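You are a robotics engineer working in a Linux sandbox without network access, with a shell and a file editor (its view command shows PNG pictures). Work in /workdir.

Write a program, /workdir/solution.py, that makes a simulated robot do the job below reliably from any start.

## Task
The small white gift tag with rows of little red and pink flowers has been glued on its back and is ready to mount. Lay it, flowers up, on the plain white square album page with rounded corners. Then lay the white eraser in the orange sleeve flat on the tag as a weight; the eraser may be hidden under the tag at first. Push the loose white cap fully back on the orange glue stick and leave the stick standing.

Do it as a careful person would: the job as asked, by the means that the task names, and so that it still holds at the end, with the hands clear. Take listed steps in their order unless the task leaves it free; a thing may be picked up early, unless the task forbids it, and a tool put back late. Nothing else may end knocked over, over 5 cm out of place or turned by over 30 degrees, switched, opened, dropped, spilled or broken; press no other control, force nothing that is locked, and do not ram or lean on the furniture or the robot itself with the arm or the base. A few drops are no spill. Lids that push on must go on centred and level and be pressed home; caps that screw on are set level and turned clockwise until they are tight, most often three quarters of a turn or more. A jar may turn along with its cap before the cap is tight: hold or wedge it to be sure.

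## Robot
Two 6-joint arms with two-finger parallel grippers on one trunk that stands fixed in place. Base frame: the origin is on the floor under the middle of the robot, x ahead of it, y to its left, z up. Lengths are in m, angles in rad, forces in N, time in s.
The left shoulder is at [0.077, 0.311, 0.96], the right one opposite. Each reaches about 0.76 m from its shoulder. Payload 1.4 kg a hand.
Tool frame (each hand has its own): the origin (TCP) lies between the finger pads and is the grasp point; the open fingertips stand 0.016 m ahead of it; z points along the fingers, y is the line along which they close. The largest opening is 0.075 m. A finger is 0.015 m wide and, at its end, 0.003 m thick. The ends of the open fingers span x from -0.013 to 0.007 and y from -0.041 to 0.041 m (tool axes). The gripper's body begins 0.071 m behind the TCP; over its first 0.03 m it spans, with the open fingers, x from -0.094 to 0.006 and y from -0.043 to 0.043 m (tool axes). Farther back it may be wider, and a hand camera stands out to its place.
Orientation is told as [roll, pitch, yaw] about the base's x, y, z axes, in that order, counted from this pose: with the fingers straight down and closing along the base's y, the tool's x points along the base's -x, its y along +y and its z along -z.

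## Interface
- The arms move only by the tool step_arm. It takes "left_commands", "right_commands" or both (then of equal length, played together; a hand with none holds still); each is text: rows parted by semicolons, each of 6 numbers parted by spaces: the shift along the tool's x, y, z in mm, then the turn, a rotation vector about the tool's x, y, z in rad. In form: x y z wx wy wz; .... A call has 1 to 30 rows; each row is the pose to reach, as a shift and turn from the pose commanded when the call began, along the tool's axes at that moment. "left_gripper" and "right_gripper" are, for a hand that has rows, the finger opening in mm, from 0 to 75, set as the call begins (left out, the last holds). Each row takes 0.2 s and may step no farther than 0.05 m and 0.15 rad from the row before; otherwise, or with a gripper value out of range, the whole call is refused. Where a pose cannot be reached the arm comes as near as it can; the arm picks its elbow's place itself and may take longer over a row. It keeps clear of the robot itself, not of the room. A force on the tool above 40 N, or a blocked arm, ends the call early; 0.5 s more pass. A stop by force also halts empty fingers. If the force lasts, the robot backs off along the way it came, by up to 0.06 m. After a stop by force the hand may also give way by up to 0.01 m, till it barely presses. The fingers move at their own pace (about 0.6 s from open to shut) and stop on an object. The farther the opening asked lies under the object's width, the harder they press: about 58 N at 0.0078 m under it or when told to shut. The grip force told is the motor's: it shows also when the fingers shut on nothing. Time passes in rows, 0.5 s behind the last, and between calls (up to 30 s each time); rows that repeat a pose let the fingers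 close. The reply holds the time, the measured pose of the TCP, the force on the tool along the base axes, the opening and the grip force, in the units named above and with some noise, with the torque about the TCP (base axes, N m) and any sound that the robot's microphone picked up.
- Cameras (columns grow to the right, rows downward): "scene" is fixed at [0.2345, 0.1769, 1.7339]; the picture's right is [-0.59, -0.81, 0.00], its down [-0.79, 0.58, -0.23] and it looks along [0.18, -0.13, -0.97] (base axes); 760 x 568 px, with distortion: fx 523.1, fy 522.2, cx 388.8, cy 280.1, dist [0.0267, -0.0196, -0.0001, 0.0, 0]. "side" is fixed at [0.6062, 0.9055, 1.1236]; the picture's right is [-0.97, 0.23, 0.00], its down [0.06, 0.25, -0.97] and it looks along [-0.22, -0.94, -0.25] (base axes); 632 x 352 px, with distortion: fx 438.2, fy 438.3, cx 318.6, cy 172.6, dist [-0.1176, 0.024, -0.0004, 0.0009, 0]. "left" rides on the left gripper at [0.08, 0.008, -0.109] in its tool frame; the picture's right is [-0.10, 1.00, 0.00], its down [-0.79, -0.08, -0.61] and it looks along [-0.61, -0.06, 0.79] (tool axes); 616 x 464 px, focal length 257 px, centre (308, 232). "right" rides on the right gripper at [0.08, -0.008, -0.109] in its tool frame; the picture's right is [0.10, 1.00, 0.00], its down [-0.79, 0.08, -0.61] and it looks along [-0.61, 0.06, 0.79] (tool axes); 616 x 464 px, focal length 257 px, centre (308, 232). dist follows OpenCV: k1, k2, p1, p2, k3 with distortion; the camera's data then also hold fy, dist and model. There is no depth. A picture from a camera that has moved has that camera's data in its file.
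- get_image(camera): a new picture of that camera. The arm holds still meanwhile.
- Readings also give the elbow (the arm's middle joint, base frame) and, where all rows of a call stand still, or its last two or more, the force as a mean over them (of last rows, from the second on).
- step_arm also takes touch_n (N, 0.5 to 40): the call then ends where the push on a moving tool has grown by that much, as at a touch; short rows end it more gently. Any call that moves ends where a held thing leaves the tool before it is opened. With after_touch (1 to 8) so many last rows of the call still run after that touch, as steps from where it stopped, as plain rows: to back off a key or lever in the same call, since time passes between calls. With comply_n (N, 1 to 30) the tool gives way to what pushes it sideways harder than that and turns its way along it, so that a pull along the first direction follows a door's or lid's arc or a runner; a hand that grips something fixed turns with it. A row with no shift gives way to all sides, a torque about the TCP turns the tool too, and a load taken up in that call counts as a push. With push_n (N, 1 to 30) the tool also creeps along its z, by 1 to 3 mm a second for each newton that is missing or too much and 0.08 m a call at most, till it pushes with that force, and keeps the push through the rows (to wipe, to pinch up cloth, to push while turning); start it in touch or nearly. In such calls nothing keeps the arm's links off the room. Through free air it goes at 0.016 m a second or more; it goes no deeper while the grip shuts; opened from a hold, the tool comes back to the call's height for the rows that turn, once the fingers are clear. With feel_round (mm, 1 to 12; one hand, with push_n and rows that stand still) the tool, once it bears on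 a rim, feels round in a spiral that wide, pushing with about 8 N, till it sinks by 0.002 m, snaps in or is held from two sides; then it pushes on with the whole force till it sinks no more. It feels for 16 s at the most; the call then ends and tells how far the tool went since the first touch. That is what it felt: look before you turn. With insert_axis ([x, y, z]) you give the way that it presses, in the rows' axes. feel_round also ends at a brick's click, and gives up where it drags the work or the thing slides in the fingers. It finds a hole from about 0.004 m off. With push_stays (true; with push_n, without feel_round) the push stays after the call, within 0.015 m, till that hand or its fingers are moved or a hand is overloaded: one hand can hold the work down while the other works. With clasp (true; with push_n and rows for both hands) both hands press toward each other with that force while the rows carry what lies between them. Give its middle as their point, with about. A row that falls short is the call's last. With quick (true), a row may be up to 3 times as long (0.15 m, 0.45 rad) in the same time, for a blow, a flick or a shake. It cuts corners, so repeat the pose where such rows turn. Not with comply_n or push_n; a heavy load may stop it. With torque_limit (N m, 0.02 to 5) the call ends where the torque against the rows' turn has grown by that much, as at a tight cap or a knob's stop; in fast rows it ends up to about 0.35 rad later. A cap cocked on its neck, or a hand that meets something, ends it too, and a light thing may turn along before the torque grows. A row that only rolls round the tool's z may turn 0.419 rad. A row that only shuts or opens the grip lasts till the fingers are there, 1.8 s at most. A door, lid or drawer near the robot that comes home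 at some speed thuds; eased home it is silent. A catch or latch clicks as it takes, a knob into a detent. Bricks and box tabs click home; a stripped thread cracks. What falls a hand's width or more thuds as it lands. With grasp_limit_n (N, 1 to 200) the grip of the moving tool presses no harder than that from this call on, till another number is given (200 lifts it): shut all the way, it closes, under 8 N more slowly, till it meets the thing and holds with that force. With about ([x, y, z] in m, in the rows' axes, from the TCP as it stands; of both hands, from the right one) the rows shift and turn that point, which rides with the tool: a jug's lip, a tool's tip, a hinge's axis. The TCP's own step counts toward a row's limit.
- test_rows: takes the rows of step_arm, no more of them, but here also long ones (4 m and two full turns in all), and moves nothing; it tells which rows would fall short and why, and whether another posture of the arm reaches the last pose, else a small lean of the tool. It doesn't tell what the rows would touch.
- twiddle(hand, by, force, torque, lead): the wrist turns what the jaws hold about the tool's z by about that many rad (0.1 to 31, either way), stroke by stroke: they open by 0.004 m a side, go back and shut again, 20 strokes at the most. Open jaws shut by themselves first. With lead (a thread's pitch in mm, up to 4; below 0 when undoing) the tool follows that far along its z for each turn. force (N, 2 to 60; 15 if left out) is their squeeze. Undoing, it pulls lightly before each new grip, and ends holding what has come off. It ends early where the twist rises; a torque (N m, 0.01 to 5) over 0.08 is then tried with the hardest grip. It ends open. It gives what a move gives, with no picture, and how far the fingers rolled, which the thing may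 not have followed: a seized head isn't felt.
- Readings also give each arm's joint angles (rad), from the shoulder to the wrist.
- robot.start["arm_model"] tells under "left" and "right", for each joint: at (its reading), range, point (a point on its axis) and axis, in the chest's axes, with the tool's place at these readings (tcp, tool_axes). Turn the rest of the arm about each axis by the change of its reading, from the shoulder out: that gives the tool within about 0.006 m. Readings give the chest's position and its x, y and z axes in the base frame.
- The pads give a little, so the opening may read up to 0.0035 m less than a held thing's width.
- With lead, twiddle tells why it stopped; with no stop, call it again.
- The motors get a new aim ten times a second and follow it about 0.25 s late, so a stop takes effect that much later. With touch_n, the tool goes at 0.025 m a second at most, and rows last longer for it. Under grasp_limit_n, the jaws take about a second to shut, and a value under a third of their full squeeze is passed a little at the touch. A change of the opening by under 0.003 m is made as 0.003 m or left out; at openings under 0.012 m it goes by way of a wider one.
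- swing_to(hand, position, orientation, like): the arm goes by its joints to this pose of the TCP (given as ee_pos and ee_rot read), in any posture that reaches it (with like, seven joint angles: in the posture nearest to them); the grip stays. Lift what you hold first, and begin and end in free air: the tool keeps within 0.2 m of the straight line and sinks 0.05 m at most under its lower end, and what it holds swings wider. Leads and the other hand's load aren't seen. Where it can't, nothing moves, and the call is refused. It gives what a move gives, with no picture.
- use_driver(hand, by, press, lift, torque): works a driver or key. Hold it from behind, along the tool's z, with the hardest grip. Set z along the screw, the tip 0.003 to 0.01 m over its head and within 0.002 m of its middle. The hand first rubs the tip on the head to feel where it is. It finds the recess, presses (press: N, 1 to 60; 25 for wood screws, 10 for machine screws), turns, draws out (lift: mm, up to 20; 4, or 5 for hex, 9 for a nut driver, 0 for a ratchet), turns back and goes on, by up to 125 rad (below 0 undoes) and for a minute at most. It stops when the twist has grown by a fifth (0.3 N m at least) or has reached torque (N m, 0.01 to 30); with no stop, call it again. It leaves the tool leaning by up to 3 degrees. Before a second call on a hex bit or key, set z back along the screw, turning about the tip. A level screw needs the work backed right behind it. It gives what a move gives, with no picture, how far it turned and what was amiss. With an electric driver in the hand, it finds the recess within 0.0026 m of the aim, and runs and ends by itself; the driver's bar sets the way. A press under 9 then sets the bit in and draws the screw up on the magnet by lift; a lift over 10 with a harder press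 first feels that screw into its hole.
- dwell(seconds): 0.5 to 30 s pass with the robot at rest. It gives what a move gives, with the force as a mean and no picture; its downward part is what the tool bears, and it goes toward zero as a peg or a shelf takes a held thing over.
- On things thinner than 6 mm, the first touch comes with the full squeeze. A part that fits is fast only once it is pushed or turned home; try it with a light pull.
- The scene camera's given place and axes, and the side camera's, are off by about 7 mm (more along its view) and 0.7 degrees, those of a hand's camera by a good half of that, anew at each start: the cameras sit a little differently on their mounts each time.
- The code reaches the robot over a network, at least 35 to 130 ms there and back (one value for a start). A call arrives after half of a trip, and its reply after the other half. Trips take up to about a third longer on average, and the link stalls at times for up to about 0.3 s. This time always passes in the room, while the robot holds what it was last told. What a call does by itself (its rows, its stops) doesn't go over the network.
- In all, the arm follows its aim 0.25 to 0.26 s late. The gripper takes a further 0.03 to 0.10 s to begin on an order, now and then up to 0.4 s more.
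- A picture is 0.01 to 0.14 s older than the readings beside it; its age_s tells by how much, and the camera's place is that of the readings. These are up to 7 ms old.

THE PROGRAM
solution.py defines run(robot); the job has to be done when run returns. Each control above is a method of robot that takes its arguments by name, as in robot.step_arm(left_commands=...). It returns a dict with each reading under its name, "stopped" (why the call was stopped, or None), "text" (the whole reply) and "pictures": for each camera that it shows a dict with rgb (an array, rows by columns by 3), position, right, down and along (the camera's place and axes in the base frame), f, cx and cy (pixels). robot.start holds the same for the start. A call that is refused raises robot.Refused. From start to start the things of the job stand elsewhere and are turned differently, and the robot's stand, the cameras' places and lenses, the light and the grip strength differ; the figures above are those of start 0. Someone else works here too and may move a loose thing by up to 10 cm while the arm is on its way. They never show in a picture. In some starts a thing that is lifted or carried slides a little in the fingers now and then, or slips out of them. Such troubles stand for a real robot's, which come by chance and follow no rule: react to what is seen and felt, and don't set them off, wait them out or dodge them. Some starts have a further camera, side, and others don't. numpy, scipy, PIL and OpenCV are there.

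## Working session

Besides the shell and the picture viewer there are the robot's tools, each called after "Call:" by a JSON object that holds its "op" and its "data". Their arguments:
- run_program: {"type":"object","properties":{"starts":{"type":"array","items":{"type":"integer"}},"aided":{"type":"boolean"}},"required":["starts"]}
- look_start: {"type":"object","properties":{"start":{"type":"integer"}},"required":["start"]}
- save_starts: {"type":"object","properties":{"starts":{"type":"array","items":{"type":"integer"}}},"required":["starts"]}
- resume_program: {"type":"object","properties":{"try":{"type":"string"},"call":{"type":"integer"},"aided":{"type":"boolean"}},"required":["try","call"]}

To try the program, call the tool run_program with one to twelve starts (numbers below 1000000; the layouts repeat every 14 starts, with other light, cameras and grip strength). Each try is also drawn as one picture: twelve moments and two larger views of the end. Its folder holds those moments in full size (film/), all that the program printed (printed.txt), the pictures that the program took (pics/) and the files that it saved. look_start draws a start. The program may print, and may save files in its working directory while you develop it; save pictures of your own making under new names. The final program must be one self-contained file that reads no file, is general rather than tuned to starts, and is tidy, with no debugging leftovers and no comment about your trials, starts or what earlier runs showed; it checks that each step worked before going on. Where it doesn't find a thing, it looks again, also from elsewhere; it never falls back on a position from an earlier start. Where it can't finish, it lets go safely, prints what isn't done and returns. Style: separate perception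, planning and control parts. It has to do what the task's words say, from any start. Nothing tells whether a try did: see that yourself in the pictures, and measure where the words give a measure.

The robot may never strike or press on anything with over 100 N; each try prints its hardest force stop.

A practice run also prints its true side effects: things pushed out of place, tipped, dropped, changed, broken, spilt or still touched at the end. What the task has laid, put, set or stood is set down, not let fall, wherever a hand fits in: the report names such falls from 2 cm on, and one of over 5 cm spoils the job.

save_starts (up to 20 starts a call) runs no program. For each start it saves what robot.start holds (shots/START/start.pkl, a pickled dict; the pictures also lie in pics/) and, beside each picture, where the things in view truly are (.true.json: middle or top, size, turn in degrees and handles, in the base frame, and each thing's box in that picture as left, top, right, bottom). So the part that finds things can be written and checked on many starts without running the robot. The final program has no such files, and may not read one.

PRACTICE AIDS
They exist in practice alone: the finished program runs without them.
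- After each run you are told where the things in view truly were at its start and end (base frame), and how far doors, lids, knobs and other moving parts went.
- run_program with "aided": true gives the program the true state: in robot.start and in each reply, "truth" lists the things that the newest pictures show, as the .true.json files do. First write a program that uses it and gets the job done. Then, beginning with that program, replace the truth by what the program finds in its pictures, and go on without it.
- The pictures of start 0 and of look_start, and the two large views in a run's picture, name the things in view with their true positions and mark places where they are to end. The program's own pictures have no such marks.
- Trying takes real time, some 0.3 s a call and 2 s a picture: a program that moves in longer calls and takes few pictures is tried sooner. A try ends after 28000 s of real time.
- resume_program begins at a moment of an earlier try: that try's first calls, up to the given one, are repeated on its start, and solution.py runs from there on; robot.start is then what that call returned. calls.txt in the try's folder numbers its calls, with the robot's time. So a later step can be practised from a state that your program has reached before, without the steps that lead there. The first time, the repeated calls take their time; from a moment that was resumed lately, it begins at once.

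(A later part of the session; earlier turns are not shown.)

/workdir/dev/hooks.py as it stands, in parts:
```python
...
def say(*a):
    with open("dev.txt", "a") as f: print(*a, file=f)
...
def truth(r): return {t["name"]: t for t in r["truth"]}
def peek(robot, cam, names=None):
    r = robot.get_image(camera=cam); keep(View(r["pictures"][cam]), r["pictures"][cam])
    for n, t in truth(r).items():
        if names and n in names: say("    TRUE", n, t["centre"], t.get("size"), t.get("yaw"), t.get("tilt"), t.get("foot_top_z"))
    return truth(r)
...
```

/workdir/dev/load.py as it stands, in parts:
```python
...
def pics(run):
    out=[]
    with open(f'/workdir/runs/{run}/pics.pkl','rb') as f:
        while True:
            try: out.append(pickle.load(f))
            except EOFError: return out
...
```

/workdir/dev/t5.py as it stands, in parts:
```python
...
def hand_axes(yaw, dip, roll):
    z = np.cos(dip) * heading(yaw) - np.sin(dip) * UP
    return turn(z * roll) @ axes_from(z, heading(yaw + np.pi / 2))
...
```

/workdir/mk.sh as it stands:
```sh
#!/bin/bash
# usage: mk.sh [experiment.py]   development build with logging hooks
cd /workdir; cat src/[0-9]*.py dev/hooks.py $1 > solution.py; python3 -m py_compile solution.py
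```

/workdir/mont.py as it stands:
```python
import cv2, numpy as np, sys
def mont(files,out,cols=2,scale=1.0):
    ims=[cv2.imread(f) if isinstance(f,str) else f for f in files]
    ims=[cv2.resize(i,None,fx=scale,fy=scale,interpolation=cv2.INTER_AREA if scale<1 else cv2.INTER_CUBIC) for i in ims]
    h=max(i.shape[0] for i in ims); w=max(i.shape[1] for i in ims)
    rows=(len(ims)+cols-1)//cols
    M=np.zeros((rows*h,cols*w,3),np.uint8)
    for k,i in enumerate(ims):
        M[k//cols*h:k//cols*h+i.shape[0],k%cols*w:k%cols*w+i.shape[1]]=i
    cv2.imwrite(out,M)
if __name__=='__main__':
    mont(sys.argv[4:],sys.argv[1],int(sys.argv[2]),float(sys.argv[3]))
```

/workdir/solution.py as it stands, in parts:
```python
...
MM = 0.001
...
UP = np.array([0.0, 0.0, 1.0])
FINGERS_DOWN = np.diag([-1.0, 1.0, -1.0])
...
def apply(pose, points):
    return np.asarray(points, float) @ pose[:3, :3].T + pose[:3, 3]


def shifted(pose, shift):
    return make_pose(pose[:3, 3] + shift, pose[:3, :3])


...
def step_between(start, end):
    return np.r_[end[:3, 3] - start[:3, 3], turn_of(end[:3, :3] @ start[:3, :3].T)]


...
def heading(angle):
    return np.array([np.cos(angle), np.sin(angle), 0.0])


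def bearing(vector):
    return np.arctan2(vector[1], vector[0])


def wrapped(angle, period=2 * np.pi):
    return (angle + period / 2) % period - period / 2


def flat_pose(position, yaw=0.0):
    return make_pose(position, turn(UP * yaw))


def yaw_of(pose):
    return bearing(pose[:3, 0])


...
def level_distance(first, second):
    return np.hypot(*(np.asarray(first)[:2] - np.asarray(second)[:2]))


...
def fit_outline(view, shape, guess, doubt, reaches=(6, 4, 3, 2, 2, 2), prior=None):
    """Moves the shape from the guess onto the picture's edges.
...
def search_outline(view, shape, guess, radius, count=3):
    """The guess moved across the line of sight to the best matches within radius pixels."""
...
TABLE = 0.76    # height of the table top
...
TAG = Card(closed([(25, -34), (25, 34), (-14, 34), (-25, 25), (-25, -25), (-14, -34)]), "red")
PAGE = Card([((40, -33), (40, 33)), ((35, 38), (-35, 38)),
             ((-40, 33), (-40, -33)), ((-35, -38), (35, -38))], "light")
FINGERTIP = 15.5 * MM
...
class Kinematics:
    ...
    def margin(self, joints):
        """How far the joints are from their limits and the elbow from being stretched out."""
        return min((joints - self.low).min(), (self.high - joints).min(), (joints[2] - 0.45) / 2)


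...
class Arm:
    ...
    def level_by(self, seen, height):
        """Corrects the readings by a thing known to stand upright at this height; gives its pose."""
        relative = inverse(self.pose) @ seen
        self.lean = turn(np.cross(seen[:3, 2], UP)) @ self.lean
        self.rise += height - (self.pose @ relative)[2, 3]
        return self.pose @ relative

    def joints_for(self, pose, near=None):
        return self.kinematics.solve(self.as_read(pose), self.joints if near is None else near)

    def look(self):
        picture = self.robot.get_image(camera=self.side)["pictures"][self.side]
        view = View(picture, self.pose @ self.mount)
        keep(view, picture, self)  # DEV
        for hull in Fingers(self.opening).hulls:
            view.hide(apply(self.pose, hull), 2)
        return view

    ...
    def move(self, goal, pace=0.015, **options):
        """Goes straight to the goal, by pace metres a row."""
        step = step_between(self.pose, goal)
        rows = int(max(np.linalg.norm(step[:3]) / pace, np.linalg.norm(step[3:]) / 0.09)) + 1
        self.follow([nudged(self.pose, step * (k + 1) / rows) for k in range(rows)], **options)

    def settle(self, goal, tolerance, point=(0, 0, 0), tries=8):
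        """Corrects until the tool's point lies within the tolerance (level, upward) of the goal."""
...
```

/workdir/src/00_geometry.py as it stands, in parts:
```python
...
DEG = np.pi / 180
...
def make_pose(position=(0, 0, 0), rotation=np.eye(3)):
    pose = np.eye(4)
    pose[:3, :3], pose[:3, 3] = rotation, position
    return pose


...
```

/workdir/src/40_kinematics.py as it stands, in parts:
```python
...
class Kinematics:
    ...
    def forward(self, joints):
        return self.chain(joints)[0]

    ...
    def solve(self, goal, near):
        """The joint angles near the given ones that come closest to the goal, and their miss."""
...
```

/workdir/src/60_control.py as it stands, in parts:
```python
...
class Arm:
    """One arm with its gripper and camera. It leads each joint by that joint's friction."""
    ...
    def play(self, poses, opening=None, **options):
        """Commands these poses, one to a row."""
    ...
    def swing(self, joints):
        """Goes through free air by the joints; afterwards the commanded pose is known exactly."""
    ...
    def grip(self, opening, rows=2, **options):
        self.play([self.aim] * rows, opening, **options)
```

View /workdir/v/a.png

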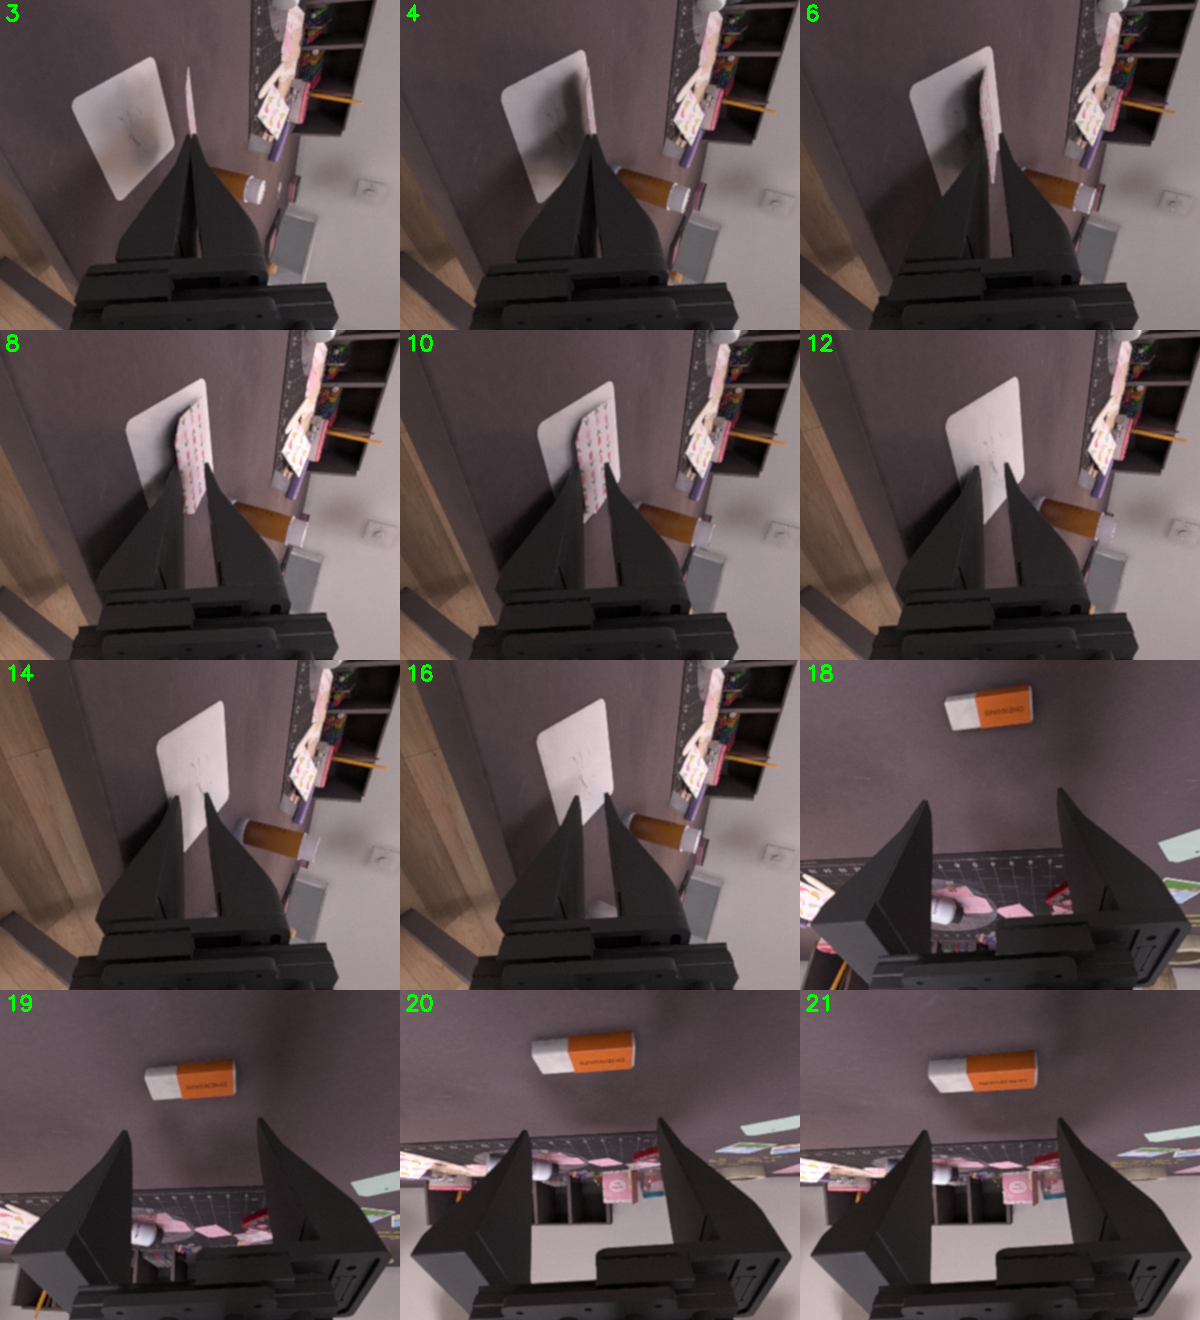

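```bash
cd /workdir && cat > dev/t6.py <<'E'
from load import *
P=pics('013_start0'); ims=[]
for k in (6,8,10,12):
    im=P[k]['picture']['rgb'][...,::-1][105:275,215:355].copy(); ims.append(im)
mont(ims,'v/a.png',4,2.6)
E
python3 dev/t6.py
```

```text
(no output)
```

View /workdir/v/a.png

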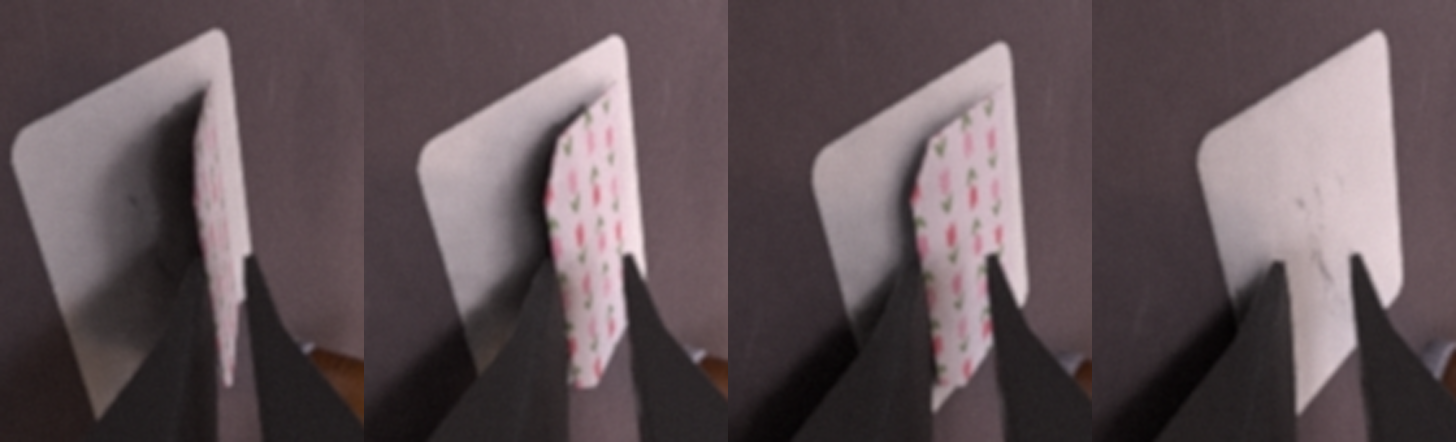

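View /workdir/runs/013_start0/film.png

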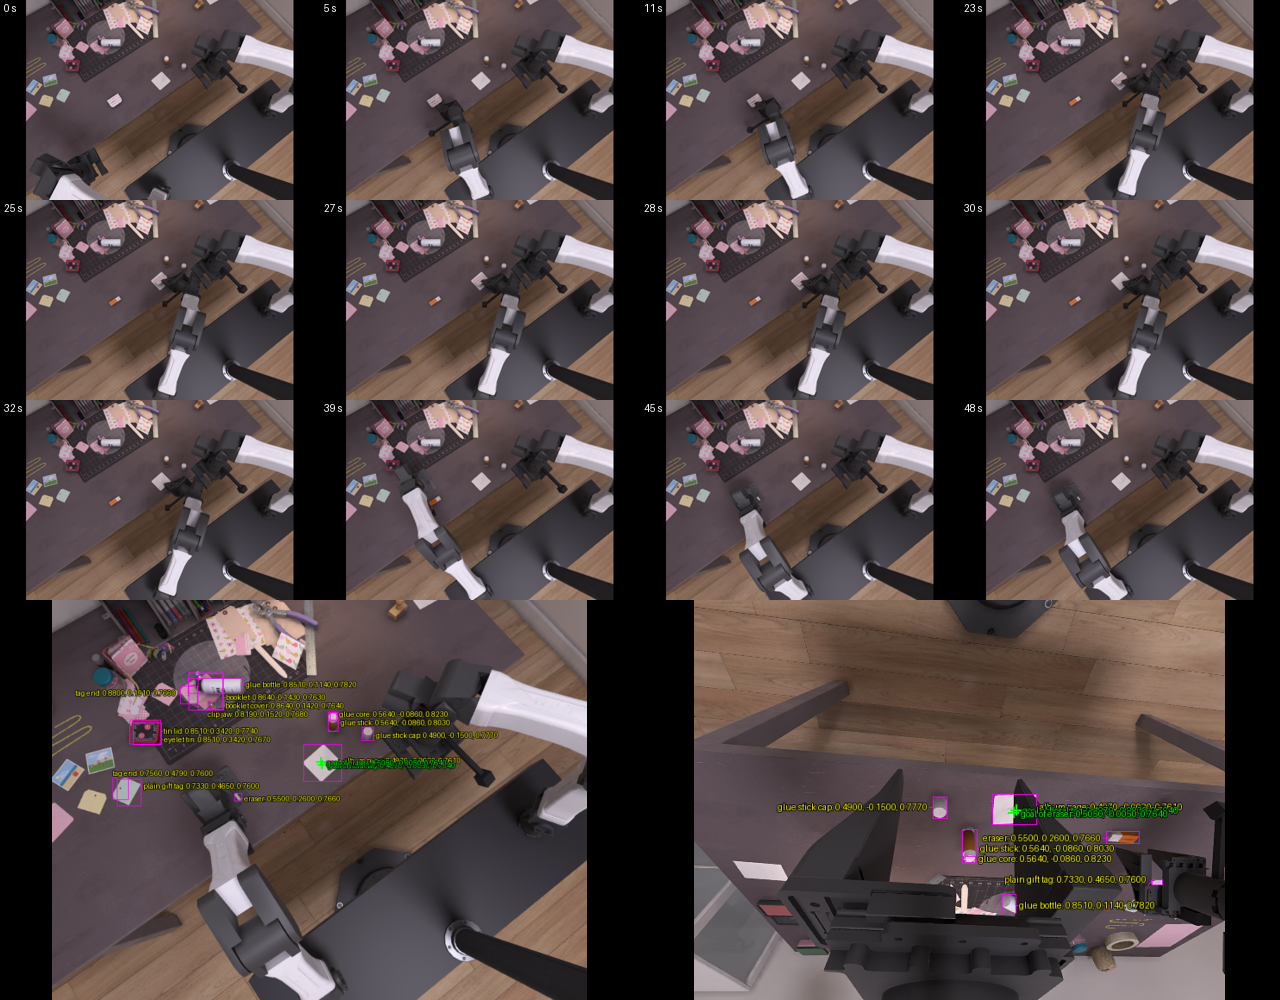

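```bash
cd /workdir && cat > dev/e10.py <<'E'
def run(robot):
    L=Arm(robot,'left'); K=L.kinematics
    q,e=K.solve(make_pose([.5,.06,.82],hand_axes(-.4,50*DEG,90*DEG)),L.joints); L.swing(q); L.grip(.014,2)
    out=[]
    for j,step,n in ((1,.002,20),(2,.002,16),(3,.0015,14),(0,.001,12),(4,.0015,12)):
        a=q.copy(); rows=[]
        for sgn,m in ((-1,n//2),(1,n),(-1,n)):
            for _ in range(m):
                a[j]+=sgn*step; L.play([K.forward(a)]); rows.append((a[j]-q[j],L.joints[j]-q[j]))
        rows=np.array(rows)*1000
        out.append('joint %d\n aim %s\n got %s'%(j,' '.join('%5.1f'%x for x in rows[:,0]),' '.join('%5.1f'%x for x in rows[:,1])))
        L.play([K.forward(q)]*2)
    open('res.txt','w').write('\n'.join(out))
E
./mk.sh dev/e10.py
```

```text
(no output)
```

Call:
{"op": "run_program", "data": {"starts": [1], "aided": true}}

```text
start 1: the program ran to its end; ended at 159 s after 192 calls; force stops 0; side effects: none; picture: runs/014_start1/film.png
truly, at the start (base frame, m): floral tag middle [0.499, 0.26, 0.772], turned -90.0 degrees; album page middle [0.464, -0.014, 0.76], turned -2.0 degrees; eraser middle [0.5, 0.26, 0.766], turned -90.0 degrees; glue stick middle [0.477, -0.237, 0.803], turned -41.0 degrees; glue stick cap middle [0.44, -0.15, 0.777], turned -90.0 degrees; glue core middle [0.477, -0.237, 0.823], slid to -0.0 (shut 0.0, open 0.012); glue stick knob middle [0.477, -0.237, 0.764], turned to -0.0 degrees (shut 0.0, open 720.0)
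truly, at the end (base frame, m): floral tag middle [0.499, 0.26, 0.772], turned -90.0 degrees; album page middle [0.464, -0.014, 0.76], turned -2.0 degrees; eraser middle [0.5, 0.26, 0.766], turned -90.0 degrees; glue stick middle [0.477, -0.237, 0.803], turned -41.0 degrees; glue stick cap middle [0.44, -0.15, 0.777], turned -90.0 degrees; glue core middle [0.477, -0.237, 0.823], slid to -0.0 (shut 0.0, open 0.012); sewing clip middle [0.767, 0.152, 0.765], turned 4.0 degrees; clip jaw middle [0.769, 0.152, 0.768], turned to 2.0 degrees (shut 0.0, open 32.0); glue bottle middle [0.801, 0.114, 0.782], turned 146.0 degrees; glue stick knob middle [0.477, -0.237, 0.764], turned to -0.0 degrees (shut 0.0, open 720.0); bone folder middle [0.786, -0.061, 0.765], turned -174.0 degrees; booklet cover middle [0.814, 0.142, 0.764], turned to -0.0 degrees (shut 0.0, open 178.0); booklet middle [0.814, 0.143, 0.763], turned -78.0 degrees; pear card middle [0.775, -0.118, 0.776], turned 23.0 degrees; floral-backed gift tag middle [0.83, 0.166, 0.765], turned -177.0 degrees; cutting mat middle [0.85, 0.1, 0.761], turned -90.0 degrees
truly, parts that move: glue core slides from 0 (shut) to 12 (open) mm: -0 at the start, -0 to -0 on the way, -0 at the end; glue stick knob turns from 0 (shut) to 720 (open) degrees: -0 at the start, -0 to -0 on the way, -0 at the end; clip jaw turns from 0 (shut) to 32 (open) degrees: 2 at the start, 2 to 2 on the way, 2 at the end; booklet cover turns from 0 (shut) to 178 (open) degrees: -0 at the start, -0 to -0 on the way, -0 at the end; tag end turns from 0 (shut) to 80 (open) degrees: -0 at the start, -0 to -0 on the way, -0 at the end
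```

```bash
cd /workdir && cat runs/014_start1/res.txt
```

```text
joint 1
 aim  -2.0  -4.0  -6.0  -8.0 -10.0 -12.0 -14.0 -16.0 -18.0 -20.0 -18.0 -16.0 -14.0 -12.0 -10.0  -8.0  -6.0  -4.0  -2.0   0.0   2.0   4.0   6.0   8.0  10.0  12.0  14.0  16.0  18.0  20.0  18.0  16.0  14.0  12.0  10.0   8.0   6.0   4.0   2.0   0.0  -2.0  -4.0  -6.0  -8.0 -10.0 -12.0 -14.0 -16.0 -18.0 -20.0
 got  -9.6 -10.0 -10.6 -10.2 -10.4 -10.8  -9.4  -9.6  -9.7 -10.0 -10.1 -11.2 -11.7 -11.7 -11.6 -11.2 -10.9 -10.7 -10.7 -10.2  -6.4  -2.8  -2.6  -1.8  -1.5   1.8   2.0   7.1   7.3   9.6   9.5   9.3   9.5   8.9   8.5   9.3   9.5   9.4   8.6   8.4   8.2   7.6   8.1   7.2   7.1   4.7   3.4  -2.0  -3.7  -7.0
joint 2
 aim  -2.0  -4.0  -6.0  -8.0 -10.0 -12.0 -14.0 -16.0 -14.0 -12.0 -10.0  -8.0  -6.0  -4.0  -2.0   0.0   2.0   4.0   6.0   8.0  10.0  12.0  14.0  16.0  14.0  12.0  10.0   8.0   6.0   4.0   2.0   0.0  -2.0  -4.0  -6.0  -8.0 -10.0 -12.0 -14.0 -16.0
 got   0.0   0.8   1.7   0.9  -1.6  -5.7  -7.2  -6.3  -6.8  -6.6  -7.9  -8.3  -4.8  -5.2  -7.9  -2.5  -0.2   2.5   6.2   3.6   4.1  13.8  15.1  14.5  14.9  15.5  15.9  11.5   9.9  10.2   4.5   4.2   4.1   4.0   2.8   2.8   2.2   1.8  -4.8  -7.2
joint 3
 aim  -1.5  -3.0  -4.5  -6.0  -7.5  -9.0 -10.5  -9.0  -7.5  -6.0  -4.5  -3.0  -1.5   0.0   1.5   3.0   4.5   6.0   7.5   9.0  10.5   9.0   7.5   6.0   4.5   3.0   1.5   0.0  -1.5  -3.0  -4.5  -6.0  -7.5  -9.0 -10.5
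 got   3.8   2.9   1.3  -0.8  -1.1  -0.7  -1.6  -1.7  -1.4  -1.6  -1.6  -4.2  -4.2   6.6   6.8   6.8   6.6   7.1   3.8   6.8  14.0  17.0   5.9   5.6   5.6   5.5   6.3   7.4   0.8   0.7   0.2   0.4   1.0  -9.4  -8.4
joint 0
 aim  -1.0  -2.0  -3.0  -4.0  -5.0  -6.0  -5.0  -4.0  -3.0  -2.0  -1.0   0.0   1.0   2.0   3.0   4.0   5.0   6.0   5.0   4.0   3.0   2.0   1.0   0.0  -1.0  -2.0  -3.0  -4.0  -5.0  -6.0
 got   1.1   1.1   0.5  -0.1  -2.1  -2.9  -2.7  -1.8  -1.7  -1.5  -0.0  -0.0   1.2   2.7   2.0   2.0   3.7   3.8   4.0   4.0   4.0   3.1   2.2   2.2   2.1   1.9  -0.3  -0.3  -2.2  -1.7
joint 4
 aim  -1.5  -3.0  -4.5  -6.0  -7.5  -9.0  -7.5  -6.0  -4.5  -3.0  -1.5   0.0   1.5   3.0   4.5   6.0   7.5   9.0   7.5   6.0   4.5   3.0   1.5   0.0  -1.5  -3.0  -4.5  -6.0  -7.5  -9.0
 got   2.2   2.3   2.3   1.3   1.7  -3.5  -3.9  -2.7  -2.8  -3.2  -3.3  -3.2  -3.2   1.8   1.9   1.9   1.9   1.9   1.9   2.4   2.4   1.8   2.1   2.1   2.0   1.4   2.2   2.0  -8.9  -8.3
```

```bash
cd /workdir && cat > dev/common.py <<'E'
def find(A,shape,guess,radius=50,doubt=np.r_[[.015]*3,[4*DEG]*3]):
    v=A.look()
    f=max((fit_outline(v,shape,g,doubt) for g in search_outline(v,shape,guess,radius)),key=lambda f:f.support)
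    say('  fit sup %.2f vis %.2f'%(f.support,f.visible),'d',step_between(guess,f.pose)[:3]/MM,step_between(guess,f.pose)[3:]/DEG)
    return f
def tip_pose(tip,R,opening,s=0):
    return make_pose(tip-R@[0,-opening/2,FINGERTIP-s],R)
def go(A,P):
    q,e=A.joints_for(P); say('swing miss %.4f'%e,'margin %.2f'%A.kinematics.margin(q)); A.swing(q); A.grip(None,1)
def res(*a):
    say('RES',*a)
    with open('res.txt','a') as f: print(*a,file=f)
def layout(T):
    X=[(.501,-.004),(.464,-.014),(.594,.105),(.531,.076),(.586,-.077),(.452,.008),(.531,-.038),(.446,.028),(.571,.095),(.499,.016),(.482,-.049),(.523,.034),(.674,-.007),(.559,.062)]
    return int(np.argmin([level_distance(x,T['album page']['centre']) for x in X]))
def pick_tag(L,tag):
    W=14*MM; DIP=31*DEG
    L.grip(W,1)
    go(L,make_pose(tag[:3,3]+[-.05,0,.08],hand_axes(0,45*DEG,90*DEG)))
    tag=L.level_by(find(L,TAG,tag).pose,.7724)
    def at(x,z,w=W): return tip_pose(apply(tag,[x*MM,0,0])*[1,1,0]+(TABLE+z*MM)*UP,hand_axes(yaw_of(tag),DIP,90*DEG),w)
    L.move(at(-40,25),hold=1); tag=L.level_by(find(L,TAG,tag,20).pose,.7724)
    L.settle(at(-34,4.5),(1.5*MM,1*MM)); tag=L.level_by(find(L,TAG,tag,20).pose,.7724)
    L.settle(at(-34,4.5),(1.5*MM,1*MM))
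    L.move(at(-15,4.5),pace=.004)
    L.move(at(-15,10),pace=.003)
    L.move(shifted(L.pose,8*MM*UP),pace=.003,opening=0,hold=2,grasp_limit_n=10)
    L.move(shifted(L.pose,25*MM*UP),pace=.006,hold=1)
    return tag
E
cat > dev/e11.py <<'E'
def run(robot):
    T=truth(robot.start); tag=flat_pose(T['floral tag']['centre']); page=flat_pose(T['album page']['centre'],T['album page']['yaw']*DEG)
    L=Arm(robot,'left'); R=Arm(robot,'right'); N=['floral tag','album page']
    dip,H={1:(31,-2.5),3:(60,-2.5),5:(45,-2.5),7:(60,1),9:(60,1),10:(45,1),11:(60,2),13:(70,1)}[layout(T)]
    go(R,make_pose([.3,-.45,1.0],FINGERS_DOWN))
    pick_tag(L,tag)
    b=bearing(page[:3,3]-L.kinematics.base); h=b+wrapped(yaw_of(page)-b,np.pi/2)
    def pl(x,z,w,s=0,d=31): return tip_pose(page[:3,3]*[1,1,0]+x*MM*heading(h)+(TABLE+z*MM)*UP,hand_axes(h,d*DEG,90*DEG),w*MM,s*MM)
    L.move(pl(-20,55,0),hold=1)
    page=L.level_by(find(L,PAGE,page).pose,.7604); h=b+wrapped(yaw_of(page)-b,np.pi/2)
    L.move(pl(-9,30,0),hold=1)
    page=L.level_by(find(L,PAGE,page,20).pose,.7604); h=b+wrapped(yaw_of(page)-b,np.pi/2)
    L.settle(pl(-9,22,0),(1.5*MM,1.5*MM))
    L.grip(8*MM,3)
    L.move(pl(-22,19,14,10,(31+dip)/2),pace=.003,opening=14*MM)
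    L.move(pl(-24,14,14,8,dip),pace=.003,hold=1)
    def state(tag):
        t=peek(robot,'scene',N); low=apply(L.pose,[0,-L.opening/2-3*MM,FINGERTIP]); inner=apply(L.pose,[0,-L.opening/2,FINGERTIP])
        f=t.get('floral tag'); p=t.get('album page')
        res(tag,'low %.1f inner z %.1f x %.1f'%((low[2]-.7604)/MM,(inner[2]-.7604)/MM,(inner-page[:3,3])@heading(h)/MM),'tag',f and (f['centre'],f['tilt'],f['foot_top_z']),'page',p and (p['centre'],p['foot_top_z']))
        return f
    res('dip',dip,'H',H)
    page=L.level_by(find(L,PAGE,page,10).pose,.7604)
    z=H+3*np.cos(dip*DEG); x=-25+7*np.cos(dip*DEG)
    L.move(pl(x,z,14,0,dip),pace=.002,hold=1); state('down')
    for k in range(8):
        x-=2; L.move(pl(x,z,14,0,dip),pace=.001,hold=1); f=state('back')
        if f is None or f['tilt']==0: break
    L.move(pl(x-15,30,14,0,dip),pace=.005,hold=1); L.look(); state('end')
E
cat > mk.sh <<'E'
#!/bin/bash
# usage: mk.sh [experiment.py]   development build with logging hooks
cd /workdir; cat src/[0-9]*.py dev/hooks.py ${1:+dev/common.py} $1 > solution.py; python3 -m py_compile solution.py
E
./mk.sh dev/e11.py
```

```text
(no output)
```

Call:
{"op": "run_program", "data": {"starts": [1,3,7,10,13], "aided": true}}

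```text
start 1: the program ran to its end; ended at 34 s after 33 calls; force stops 0; side effects: none; picture: runs/015_start1/film.png
truly, at the start (base frame, m): floral tag middle [0.499, 0.26, 0.772], turned -90.0 degrees; album page middle [0.464, -0.014, 0.76], turned -2.0 degrees; eraser middle [0.5, 0.26, 0.766], turned -90.0 degrees; glue stick middle [0.477, -0.237, 0.803], turned -41.0 degrees; glue stick cap middle [0.44, -0.15, 0.777], turned -90.0 degrees; glue core middle [0.477, -0.237, 0.823], slid to -0.0 (shut 0.0, open 0.012); glue stick knob middle [0.477, -0.237, 0.764], turned to -0.0 degrees (shut 0.0, open 720.0)
truly, at the end (base frame, m): floral tag middle [0.472, -0.019, 0.761], turned -94.0 degrees; album page middle [0.466, -0.017, 0.76], turned -2.0 degrees; eraser middle [0.5, 0.26, 0.766], turned -90.0 degrees; glue stick middle [0.477, -0.237, 0.803], turned -41.0 degrees; glue stick cap middle [0.44, -0.15, 0.777], turned -90.0 degrees; glue core middle [0.477, -0.237, 0.823], slid to -0.0 (shut 0.0, open 0.012); glue stick knob middle [0.477, -0.237, 0.764], turned to -0.0 degrees (shut 0.0, open 720.0); pear card middle [0.775, -0.118, 0.776], turned 23.0 degrees; bone folder middle [0.786, -0.061, 0.765], turned -174.0 degrees; sewing clip middle [0.767, 0.152, 0.765], turned 4.0 degrees; clip jaw middle [0.769, 0.152, 0.768], turned to 2.0 degrees (shut 0.0, open 32.0); glue bottle middle [0.801, 0.114, 0.782], turned 146.0 degrees; offcut card middle [0.779, -0.171, 0.76], turned 19.0 degrees; booklet cover middle [0.814, 0.142, 0.764], turned to -0.0 degrees (shut 0.0, open 178.0); booklet middle [0.814, 0.143, 0.763], turned -78.0 degrees; cutting mat middle [0.85, 0.1, 0.761], turned -90.0 degrees
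truly, parts that move: glue core slides from 0 (shut) to 12 (open) mm: -0 at the start, -0 to -0 on the way, -0 at the end; glue stick knob turns from 0 (shut) to 720 (open) degrees: -0 at the start, -0 to -0 on the way, -0 at the end; tag end turns from 0 (shut) to 80 (open) degrees: 0 at the start, 0 to 0 on the way, 0 at the end; clip jaw turns from 0 (shut) to 32 (open) degrees: 2 at the start, 2 to 2 on the way, 2 at the end; tin lid turns from 0 (shut) to 115 (open) degrees: -0 at the start, -0 to -0 on the way, -0 at the end; booklet cover turns from 0 (shut) to 178 (open) degrees: -0 at the start, -0 to -0 on the way, -0 at the end; tag end turns from 0 (shut) to 80 (open) degrees: -0 at the start, -0 to -0 on the way, -0 at the end

start 3: the program ran to its end; ended at 32 s after 32 calls; force stops 0; side effects: none; picture: runs/015_start3/film.png
truly, at the start (base frame, m): floral tag middle [0.499, 0.26, 0.772], turned -90.0 degrees; album page middle [0.531, 0.076, 0.76], turned 136.0 degrees; eraser middle [0.5, 0.26, 0.766], turned -90.0 degrees; glue stick middle [0.544, -0.124, 0.803], turned -104.0 degrees; glue stick cap middle [0.44, -0.15, 0.777], turned -90.0 degrees; glue core middle [0.544, -0.124, 0.823], slid to -0.0 (shut 0.0, open 0.012); glue stick knob middle [0.544, -0.124, 0.764], turned to -0.0 degrees (shut 0.0, open 720.0)
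truly, at the end (base frame, m): floral tag middle [0.539, 0.07, 0.761], turned -135.0 degrees; album page middle [0.534, 0.075, 0.76], turned 136.0 degrees; eraser middle [0.5, 0.26, 0.766], turned -90.0 degrees; glue stick middle [0.544, -0.124, 0.803], turned -104.0 degrees; glue core middle [0.544, -0.124, 0.823], slid to -0.0 (shut 0.0, open 0.012); glue stick knob middle [0.544, -0.124, 0.764], turned to -0.0 degrees (shut 0.0, open 720.0); glue stick cap middle [0.44, -0.15, 0.777], turned -90.0 degrees; clip jaw middle [0.769, 0.152, 0.768], turned to 2.0 degrees (shut 0.0, open 32.0); glue bottle middle [0.801, 0.114, 0.782], turned 146.0 degrees; booklet cover middle [0.814, 0.142, 0.764], turned to -0.0 degrees (shut 0.0, open 178.0); booklet middle [0.814, 0.143, 0.763], turned -78.0 degrees; bone folder middle [0.786, -0.061, 0.765], turned -174.0 degrees; floral-backed gift tag middle [0.83, 0.166, 0.765], turned -177.0 degrees; tag end middle [0.83, 0.191, 0.766], turned to -0.0 degrees (shut 0.0, open 80.0); cutting mat middle [0.85, 0.1, 0.761], turned -90.0 degrees; pear card middle [0.775, -0.118, 0.776], turned 23.0 degrees
truly, parts that move: glue core slides from 0 (shut) to 12 (open) mm: -0 at the start, -0 to -0 on the way, -0 at the end; glue stick knob turns from 0 (shut) to 720 (open) degrees: -0 at the start, -0 to -0 on the way, -0 at the end; clip jaw turns from 0 (shut) to 32 (open) degrees: 2 at the start, 2 to 2 on the way, 2 at the end; tag end turns from 0 (shut) to 80 (open) degrees: 0 at the start, 0 to 0 on the way, 0 at the end; tin lid turns from 0 (shut) to 115 (open) degrees: -0 at the start, -0 to -0 on the way, -0 at the end; booklet cover turns from 0 (shut) to 178 (open) degrees: -0 at the start, -0 to -0 on the way, -0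 at the end; tag end turns from 0 (shut) to 80 (open) degrees: 0 at the start, 0 to 0 on the way, 0 at the end; tag end turns from 0 (shut) to 80 (open) degrees: -0 at the start, -0 to -0 on the way, -0 at the end

start 7: the program ran to its end; ended at 30 s after 30 calls; force stops 0; side effects: none; picture: runs/015_start7/film.png
truly, at the start (base frame, m): floral tag middle [0.499, 0.21, 0.772], turned -90.0 degrees; album page middle [0.446, 0.028, 0.76], turned 34.0 degrees; eraser middle [0.5, 0.21, 0.766], turned -90.0 degrees; glue stick middle [0.515, -0.344, 0.803], turned -141.0 degrees; glue stick cap middle [0.44, -0.2, 0.777], turned -90.0 degrees; glue core middle [0.515, -0.344, 0.823], slid to -0.0 (shut 0.0, open 0.012); glue stick knob middle [0.515, -0.344, 0.764], turned to -0.0 degrees (shut 0.0, open 720.0)
truly, at the end (base frame, m): floral tag middle [0.45, 0.02, 0.761], turned -147.0 degrees; album page middle [0.447, 0.027, 0.76], turned 34.0 degrees; eraser middle [0.5, 0.21, 0.766], turned -89.0 degrees; glue stick middle [0.515, -0.344, 0.803], turned -141.0 degrees; glue stick cap middle [0.44, -0.2, 0.777], turned -90.0 degrees; glue core middle [0.515, -0.344, 0.823], slid to -0.0 (shut 0.0, open 0.012); glue stick knob middle [0.515, -0.344, 0.764], turned to -0.0 degrees (shut 0.0, open 720.0); sewing clip middle [0.767, 0.102, 0.765], turned 4.0 degrees; clip jaw middle [0.769, 0.102, 0.768], turned to 2.0 degrees (shut 0.0, open 32.0); glue bottle middle [0.801, 0.064, 0.782], turned 146.0 degrees; booklet middle [0.814, 0.093, 0.763], turned -78.0 degrees; booklet cover middle [0.814, 0.092, 0.764], turned to -0.0 degrees (shut 0.0, open 178.0); bone folder middle [0.786, -0.111, 0.765], turned -174.0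 degrees; floral-backed gift tag middle [0.83, 0.116, 0.765], turned -177.0 degrees; tag end middle [0.83, 0.141, 0.766], turned to -0.0 degrees (shut 0.0, open 80.0); pear card middle [0.775, -0.168, 0.776], turned 23.0 degrees
truly, parts that move: glue core slides from 0 (shut) to 12 (open) mm: -0 at the start, -0 to -0 on the way, -0 at the end; glue stick knob turns from 0 (shut) to 720 (open) degrees: -0 at the start, -0 to -0 on the way, -0 at the end; clip jaw turns from 0 (shut) to 32 (open) degrees: 2 at the start, 2 to 2 on the way, 2 at the end; tag end turns from 0 (shut) to 80 (open) degrees: 0 at the start, 0 to 0 on the way, -0 at the end; tin lid turns from 0 (shut) to 115 (open) degrees: -0 at the start, -0 to -0 on the way, -0 at the end; booklet cover turns from 0 (shut) to 178 (open) degrees: -0 at the start, -0 to -0 on the way, -0 at the end

start 10: the program ran to its end; ended at 31 s after 31 calls; force stops 0; side effects: none; picture: runs/015_start10/film.png
truly, at the start (base frame, m): floral tag middle [0.499, 0.21, 0.772], turned -90.0 degrees; album page middle [0.482, -0.049, 0.76], turned 90.0 degrees; eraser middle [0.5, 0.21, 0.766], turned -90.0 degrees; glue stick middle [0.491, -0.258, 0.803], turned -103.0 degrees; glue core middle [0.491, -0.258, 0.823], slid to -0.0 (shut 0.0, open 0.012); glue stick cap middle [0.44, -0.2, 0.777], turned -90.0 degrees; glue stick knob middle [0.491, -0.258, 0.764], turned to -0.0 degrees (shut 0.0, open 720.0)
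truly, at the end (base frame, m): floral tag middle [0.49, -0.05, 0.761], turned -89.0 degrees; album page middle [0.484, -0.049, 0.76], turned 90.0 degrees; eraser middle [0.5, 0.21, 0.766], turned -89.0 degrees; glue stick middle [0.491, -0.258, 0.803], turned -103.0 degrees; glue stick cap middle [0.44, -0.2, 0.777], turned -90.0 degrees; glue core middle [0.491, -0.258, 0.823], slid to -0.0 (shut 0.0, open 0.012); glue stick knob middle [0.491, -0.258, 0.764], turned to -0.0 degrees (shut 0.0, open 720.0); bone folder middle [0.786, -0.111, 0.765], turned -174.0 degrees; pear card middle [0.775, -0.168, 0.776], turned 23.0 degrees; clip jaw middle [0.769, 0.102, 0.768], turned to 2.0 degrees (shut 0.0, open 32.0); glue bottle middle [0.801, 0.064, 0.782], turned 146.0 degrees; offcut card middle [0.779, -0.221, 0.76], turned 19.0 degrees; booklet cover middle [0.814, 0.092, 0.764], turned to -0.0 degrees (shut 0.0, open 178.0); booklet middle [0.814, 0.093, 0.763], turned -78.0 degrees; cutting mat middle [0.85, 0.05, 0.761], turned -90.0 degrees; floral-backed gift tag middle [0.83, 0.116, 0.765], turned -177.0 degrees
truly, parts that move: glue core slides from 0 (shut) to 12 (open) mm: -0 at the start, -0 to -0 on the way, -0 at the end; glue stick knob turns from 0 (shut) to 720 (open) degrees: -0 at the start, -0 to -0 on the way, -0 at the end; tag end turns from 0 (shut) to 80 (open) degrees: 0 at the start, 0 to 0 on the way, 0 at the end; clip jaw turns from 0 (shut) to 32 (open) degrees: 2 at the start, 2 to 2 on the way, 2 at the end; tin lid turns from 0 (shut) to 115 (open) degrees: -0 at the start, -0 to -0 on the way, -0 at the end; booklet cover turns from 0 (shut) to 178 (open) degrees: -0 at the start, -0 to -0 on the way, -0 at the end; tag end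 turns from 0 (shut) to 80 (open) degrees: -0 at the start, -0 to -0 on the way, -0 at the end; tag end turns from 0 (shut) to 80 (open) degrees: 0 at the start, 0 to 0 on the way, 0 at the end

start 13: the program ran to its end; ended at 33 s after 30 calls; force stops 0; side effects: none; picture: runs/015_start13/film.png
truly, at the start (base frame, m): floral tag middle [0.499, 0.21, 0.772], turned -90.0 degrees; album page middle [0.559, 0.062, 0.76], turned -159.0 degrees; eraser middle [0.5, 0.21, 0.766], turned -90.0 degrees; glue stick middle [0.61, -0.207, 0.803], turned -128.0 degrees; glue stick cap middle [0.44, -0.2, 0.777], turned -90.0 degrees; glue core middle [0.61, -0.207, 0.823], slid to -0.0 (shut 0.0, open 0.012); glue stick knob middle [0.61, -0.207, 0.764], turned to -0.0 degrees (shut 0.0, open 720.0)
truly, at the end (base frame, m): floral tag middle [0.54, 0.061, 0.761], turned -76.0 degrees; album page middle [0.559, 0.062, 0.76], turned -159.0 degrees; eraser middle [0.5, 0.21, 0.766], turned -90.0 degrees; glue stick middle [0.61, -0.207, 0.803], turned -128.0 degrees; sewing clip middle [0.767, 0.102, 0.765], turned 4.0 degrees; clip jaw middle [0.769, 0.102, 0.768], turned to 2.0 degrees (shut 0.0, open 32.0); glue stick cap middle [0.44, -0.2, 0.777], turned -90.0 degrees; glue core middle [0.61, -0.207, 0.823], slid to -0.0 (shut 0.0, open 0.012); glue bottle middle [0.801, 0.064, 0.782], turned 146.0 degrees; glue stick knob middle [0.61, -0.207, 0.764], turned to -0.0 degrees (shut 0.0, open 720.0); booklet cover middle [0.814, 0.092, 0.764], turned to -0.0 degrees (shut 0.0, open 178.0); booklet middle [0.814, 0.093, 0.763], turned -78.0 degrees; floral-backed gift tag middle [0.83, 0.116, 0.765], turned -177.0 degrees; bone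 folder middle [0.786, -0.111, 0.765], turned -174.0 degrees; tag end middle [0.83, 0.141, 0.766], turned to -0.0 degrees (shut 0.0, open 80.0); cutting mat middle [0.85, 0.05, 0.761], turned -90.0 degrees
truly, parts that move: glue core slides from 0 (shut) to 12 (open) mm: -0 at the start, -0 to -0 on the way, -0 at the end; glue stick knob turns from 0 (shut) to 720 (open) degrees: -0 at the start, -0 to -0 on the way, -0 at the end; clip jaw turns from 0 (shut) to 32 (open) degrees: 2 at the start, 2 to 2 on the way, 2 at the end; tag end turns from 0 (shut) to 80 (open) degrees: 0 at the start, 0 to 0 on the way, 0 at the end; tin lid turns from 0 (shut) to 115 (open) degrees: -0 at the start, -0 to -0 on the way, -0 at the end; booklet cover turns from 0 (shut) to 178 (open) degrees: -0 at the start, -0 to -0 on the way, -0 at the end; tag end turns from 0 (shut) to 80 (open) degrees: -0 at the start, -0 to -0 on the way, -0 at the end; tag end turns from 0 (shut) to 80 (open) degrees: 0 at the start, 0 to 0 on the way, 0 at the end
```

```bash
cd /workdir; for d in runs/015_*; do echo $d; cat $d/res.txt; done; python3 - <<'E'
import sys,glob; sys.path.insert(0,'dev')
from load import *
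ims=[]
for d in sorted(glob.glob('runs/015_*')):
    P=[p for p in pics(d[5:]) if p['side']]
    for p in P[-2:]:
        im=p['picture']['rgb'][60:300,190:400,::-1].copy(); cv2.putText(im,d[9:],(5,20),0,.6,(0,255,0),1); ims.append(im)
mont(ims[0::2]+ims[1::2],'v/a.png',len(ims)//2,1.2)
E
```

```text
runs/015_start1
dip 31 H -2.5
down low -0.2 inner z 2.4 x -17.4 tag ([0.473, -0.019, 0.761], 0, [0.76, 0.761]) page ([0.468, -0.017, 0.76], [0.76, 0.76])
back low 0.1 inner z 2.7 x -18.7 tag ([0.472, -0.019, 0.761], 0, [0.76, 0.761]) page ([0.467, -0.017, 0.76], [0.76, 0.76])
end low 27.4 inner z 29.9 x -36.1 tag ([0.472, -0.019, 0.761], 0, [0.76, 0.761]) page ([0.466, -0.017, 0.76], [0.76, 0.76])
runs/015_start10
dip 45 H 1
down low 0.0 inner z 2.1 x -20.3 tag ([0.49, -0.051, 0.761], 0, [0.76, 0.761]) page ([0.484, -0.049, 0.76], [0.76, 0.76])
back low 0.7 inner z 2.9 x -21.5 tag ([0.49, -0.05, 0.761], 0, [0.76, 0.761]) page ([0.484, -0.049, 0.76], [0.76, 0.76])
end low 25.2 inner z 27.3 x -36.7 tag ([0.49, -0.05, 0.761], 0, [0.76, 0.761]) page ([0.484, -0.049, 0.76], [0.76, 0.76])
runs/015_start13
dip 70 H 1
down low -1.5 inner z -0.5 x -23.4 tag ([0.54, 0.061, 0.761], 0, [0.76, 0.761]) page ([0.559, 0.062, 0.76], [0.76, 0.76])
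back low -1.1 inner z -0.1 x -25.9 tag ([0.54, 0.061, 0.761], 0, [0.76, 0.761]) page ([0.559, 0.062, 0.76], [0.76, 0.76])
end low 28.1 inner z 29.1 x -38.8 tag ([0.54, 0.061, 0.761], 0, [0.76, 0.761]) page ([0.559, 0.062, 0.76], [0.76, 0.76])
runs/015_start3
dip 60 H -2.5
down low 0.2 inner z 1.7 x -18.9 tag ([0.539, 0.069, 0.761], 0, [0.76, 0.761]) page ([0.534, 0.075, 0.76], [0.76, 0.76])
back low 0.7 inner z 2.2 x -19.6 tag ([0.539, 0.07, 0.761], 0, [0.76, 0.761]) page ([0.534, 0.075, 0.76], [0.76, 0.76])
end low 26.7 inner z 28.2 x -39.6 tag ([0.539, 0.07, 0.761], 0, [0.76, 0.761]) page ([0.534, 0.075, 0.76], [0.76, 0.76])
runs/015_start7
dip 60 H 1
down low 0.2 inner z 1.7 x -22.1 tag ([0.45, 0.019, 0.761], 0, [0.76, 0.761]) page ([0.447, 0.027, 0.76], [0.76, 0.76])
back low 0.8 inner z 2.3 x -23.1 tag ([0.45, 0.02, 0.761], 0, [0.76, 0.761]) page ([0.447, 0.027, 0.76], [0.76, 0.76])
end low 27.9 inner z 29.4 x -38.9 tag ([0.45, 0.02, 0.761], 0, [0.76, 0.761]) page ([0.447, 0.027, 0.76], [0.76, 0.76])
```

View /workdir/v/a.png

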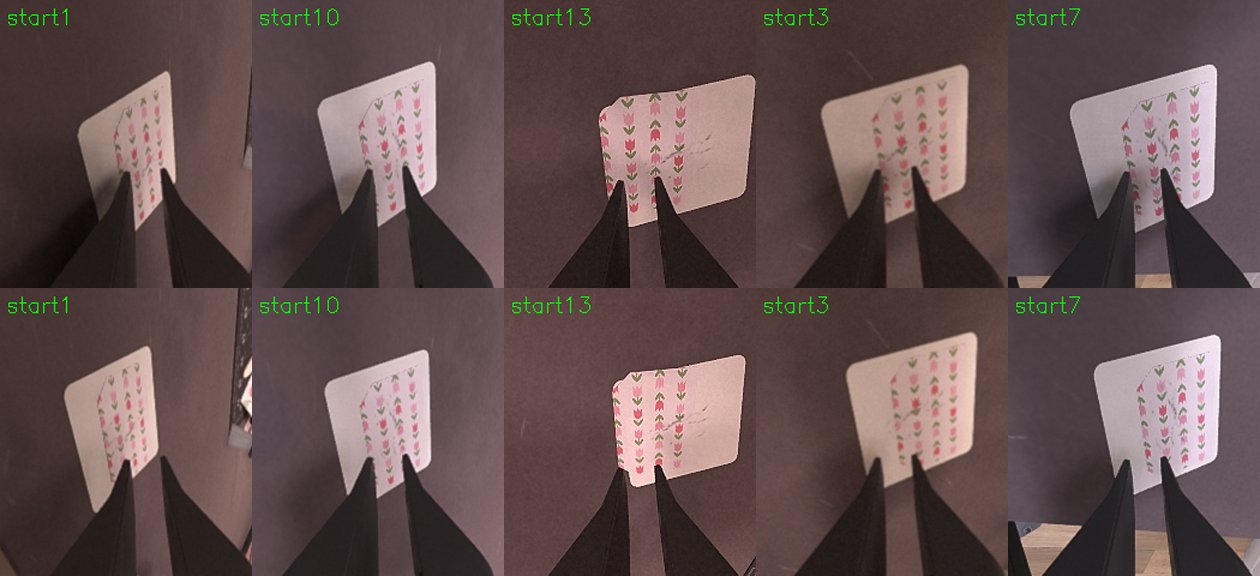

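```bash
cd /workdir && cut -c1-230 runs/013_start0/calls.txt | sed -n 17,40p; sed -n 18,40p runs/015_start1/dev.txt
```

```text
17 20.2 s get_image
18 21.3 s step_arm
19 22.2 s step_arm
20 23.0 s step_arm
21 23.2 s get_image
22 24.6 s step_arm
23 24.8 s get_image
24 24.9 s get_image
25 26.3 s step_arm
26 26.5 s get_image
27 26.6 s get_image
28 27.9 s step_arm
29 28.0 s get_image
30 28.1 s get_image
31 29.6 s step_arm
32 29.7 s get_image
33 29.9 s get_image
34 31.7 s step_arm
35 31.8 s get_image
36 32.0 s get_image
37 33.2 s step_arm
38 33.4 s get_image
39 33.5 s get_image
40 35.3 s swing_to
    l t 11.2 p [447.4 255.4 777.6] lag [-1.  -0.1 -2.3] F [-1.2  0.5  3.6] w 14.5 g 0.1  
    l t 12.8 p [468.  257.4 779.2] lag [-0.8 -0.5 -3.8] F [-1.6 -1.4  2.5] w 14.5 g 0.2  
    l t 13.8 p [465.1 257.6 781.2] lag [-1.2 -0.3  3.9] F [ 2.  -0.3 -5. ] w 14.5 g 0.1  
    l t 15.4 p [467.5 257.8 792.7] lag [-4.3  0.5 -2.5] F [ 1.2 -0.2 -3.3] w 0.0 g 13.5  
    l t 17.2 p [467.6 258.  816.3] lag [-2.2  0.5  2.1] F [ 1.3 -0.2 -2.9] w 0.0 g 13.2  
    l t 21.9 p [430.8 -12.8 825.2] lag [-0.7 -0.9 -4.6] F [-0.9  4.1  1.3] w 0.0 g 12.5  
    PIC 3 left
  fit sup 1.00 vis 1.00 d [-12.6  -12.36   5.37] [-2.1   0.05  2.14]
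    l t 23.2 p [428.4 -22.5 795.8] lag [-0.3 -1.9 -2.1] F [-2.3  7.8  3.4] w 0.0 g 12.0  
    PIC 4 left
  fit sup 1.00 vis 0.74 d [-0.8  -0.48  0.04] [ 0.1  -0.01 -0.1 ]
    l t 24.2 p [428.3 -26.2 790.6] lag [-0.3  0.2 -4. ] F [-1.5  1.2  3.1] w 0.0 g 11.8  
    l t 25.6 p [428.3 -26.1 790.5] lag [-0.3  0.1 -3.9] F [-1.7  2.5  1.3] w 7.9 g 0.1  
    l t 26.6 p [426.4 -23.6 785.3] lag [-1.2  2.7 -5.1] F [ 1.2 -1.5 -0.2] w 13.9 g 0.1  
    l t 27.8 p [422.8 -23.9 782. ] lag [-2.1  2.6 -5.3] F [-0.1  1.   2.1] w 13.9 g 0.1  
RES dip 31 H -2.5
    PIC 5 left
  fit sup 1.00 vis 0.74 d [ 2.17 -2.35 -0.17] [-0.32 -0.   -0.14]
    l t 29.8 p [425.6 -27.2 776.7] lag [-1.5 -0.4 -6. ] F [-0.8  2.3  2.8] w 13.9 g 0.1  
    PIC 6 scene
    TRUE floral tag [0.473, -0.019, 0.761] [0.068, 0.05, 0.0] -94.0 0 [0.76, 0.761]
    TRUE album page [0.468, -0.017, 0.76] [0.08, 0.076, 0.0] -2.0 0 [0.76, 0.76]
RES down low -0.2 inner z 2.4 x -17.4 tag ([0.473, -0.019, 0.761], 0, [0.76, 0.761]) page ([0.468, -0.017, 0.76], [0.76, 0.76])
```

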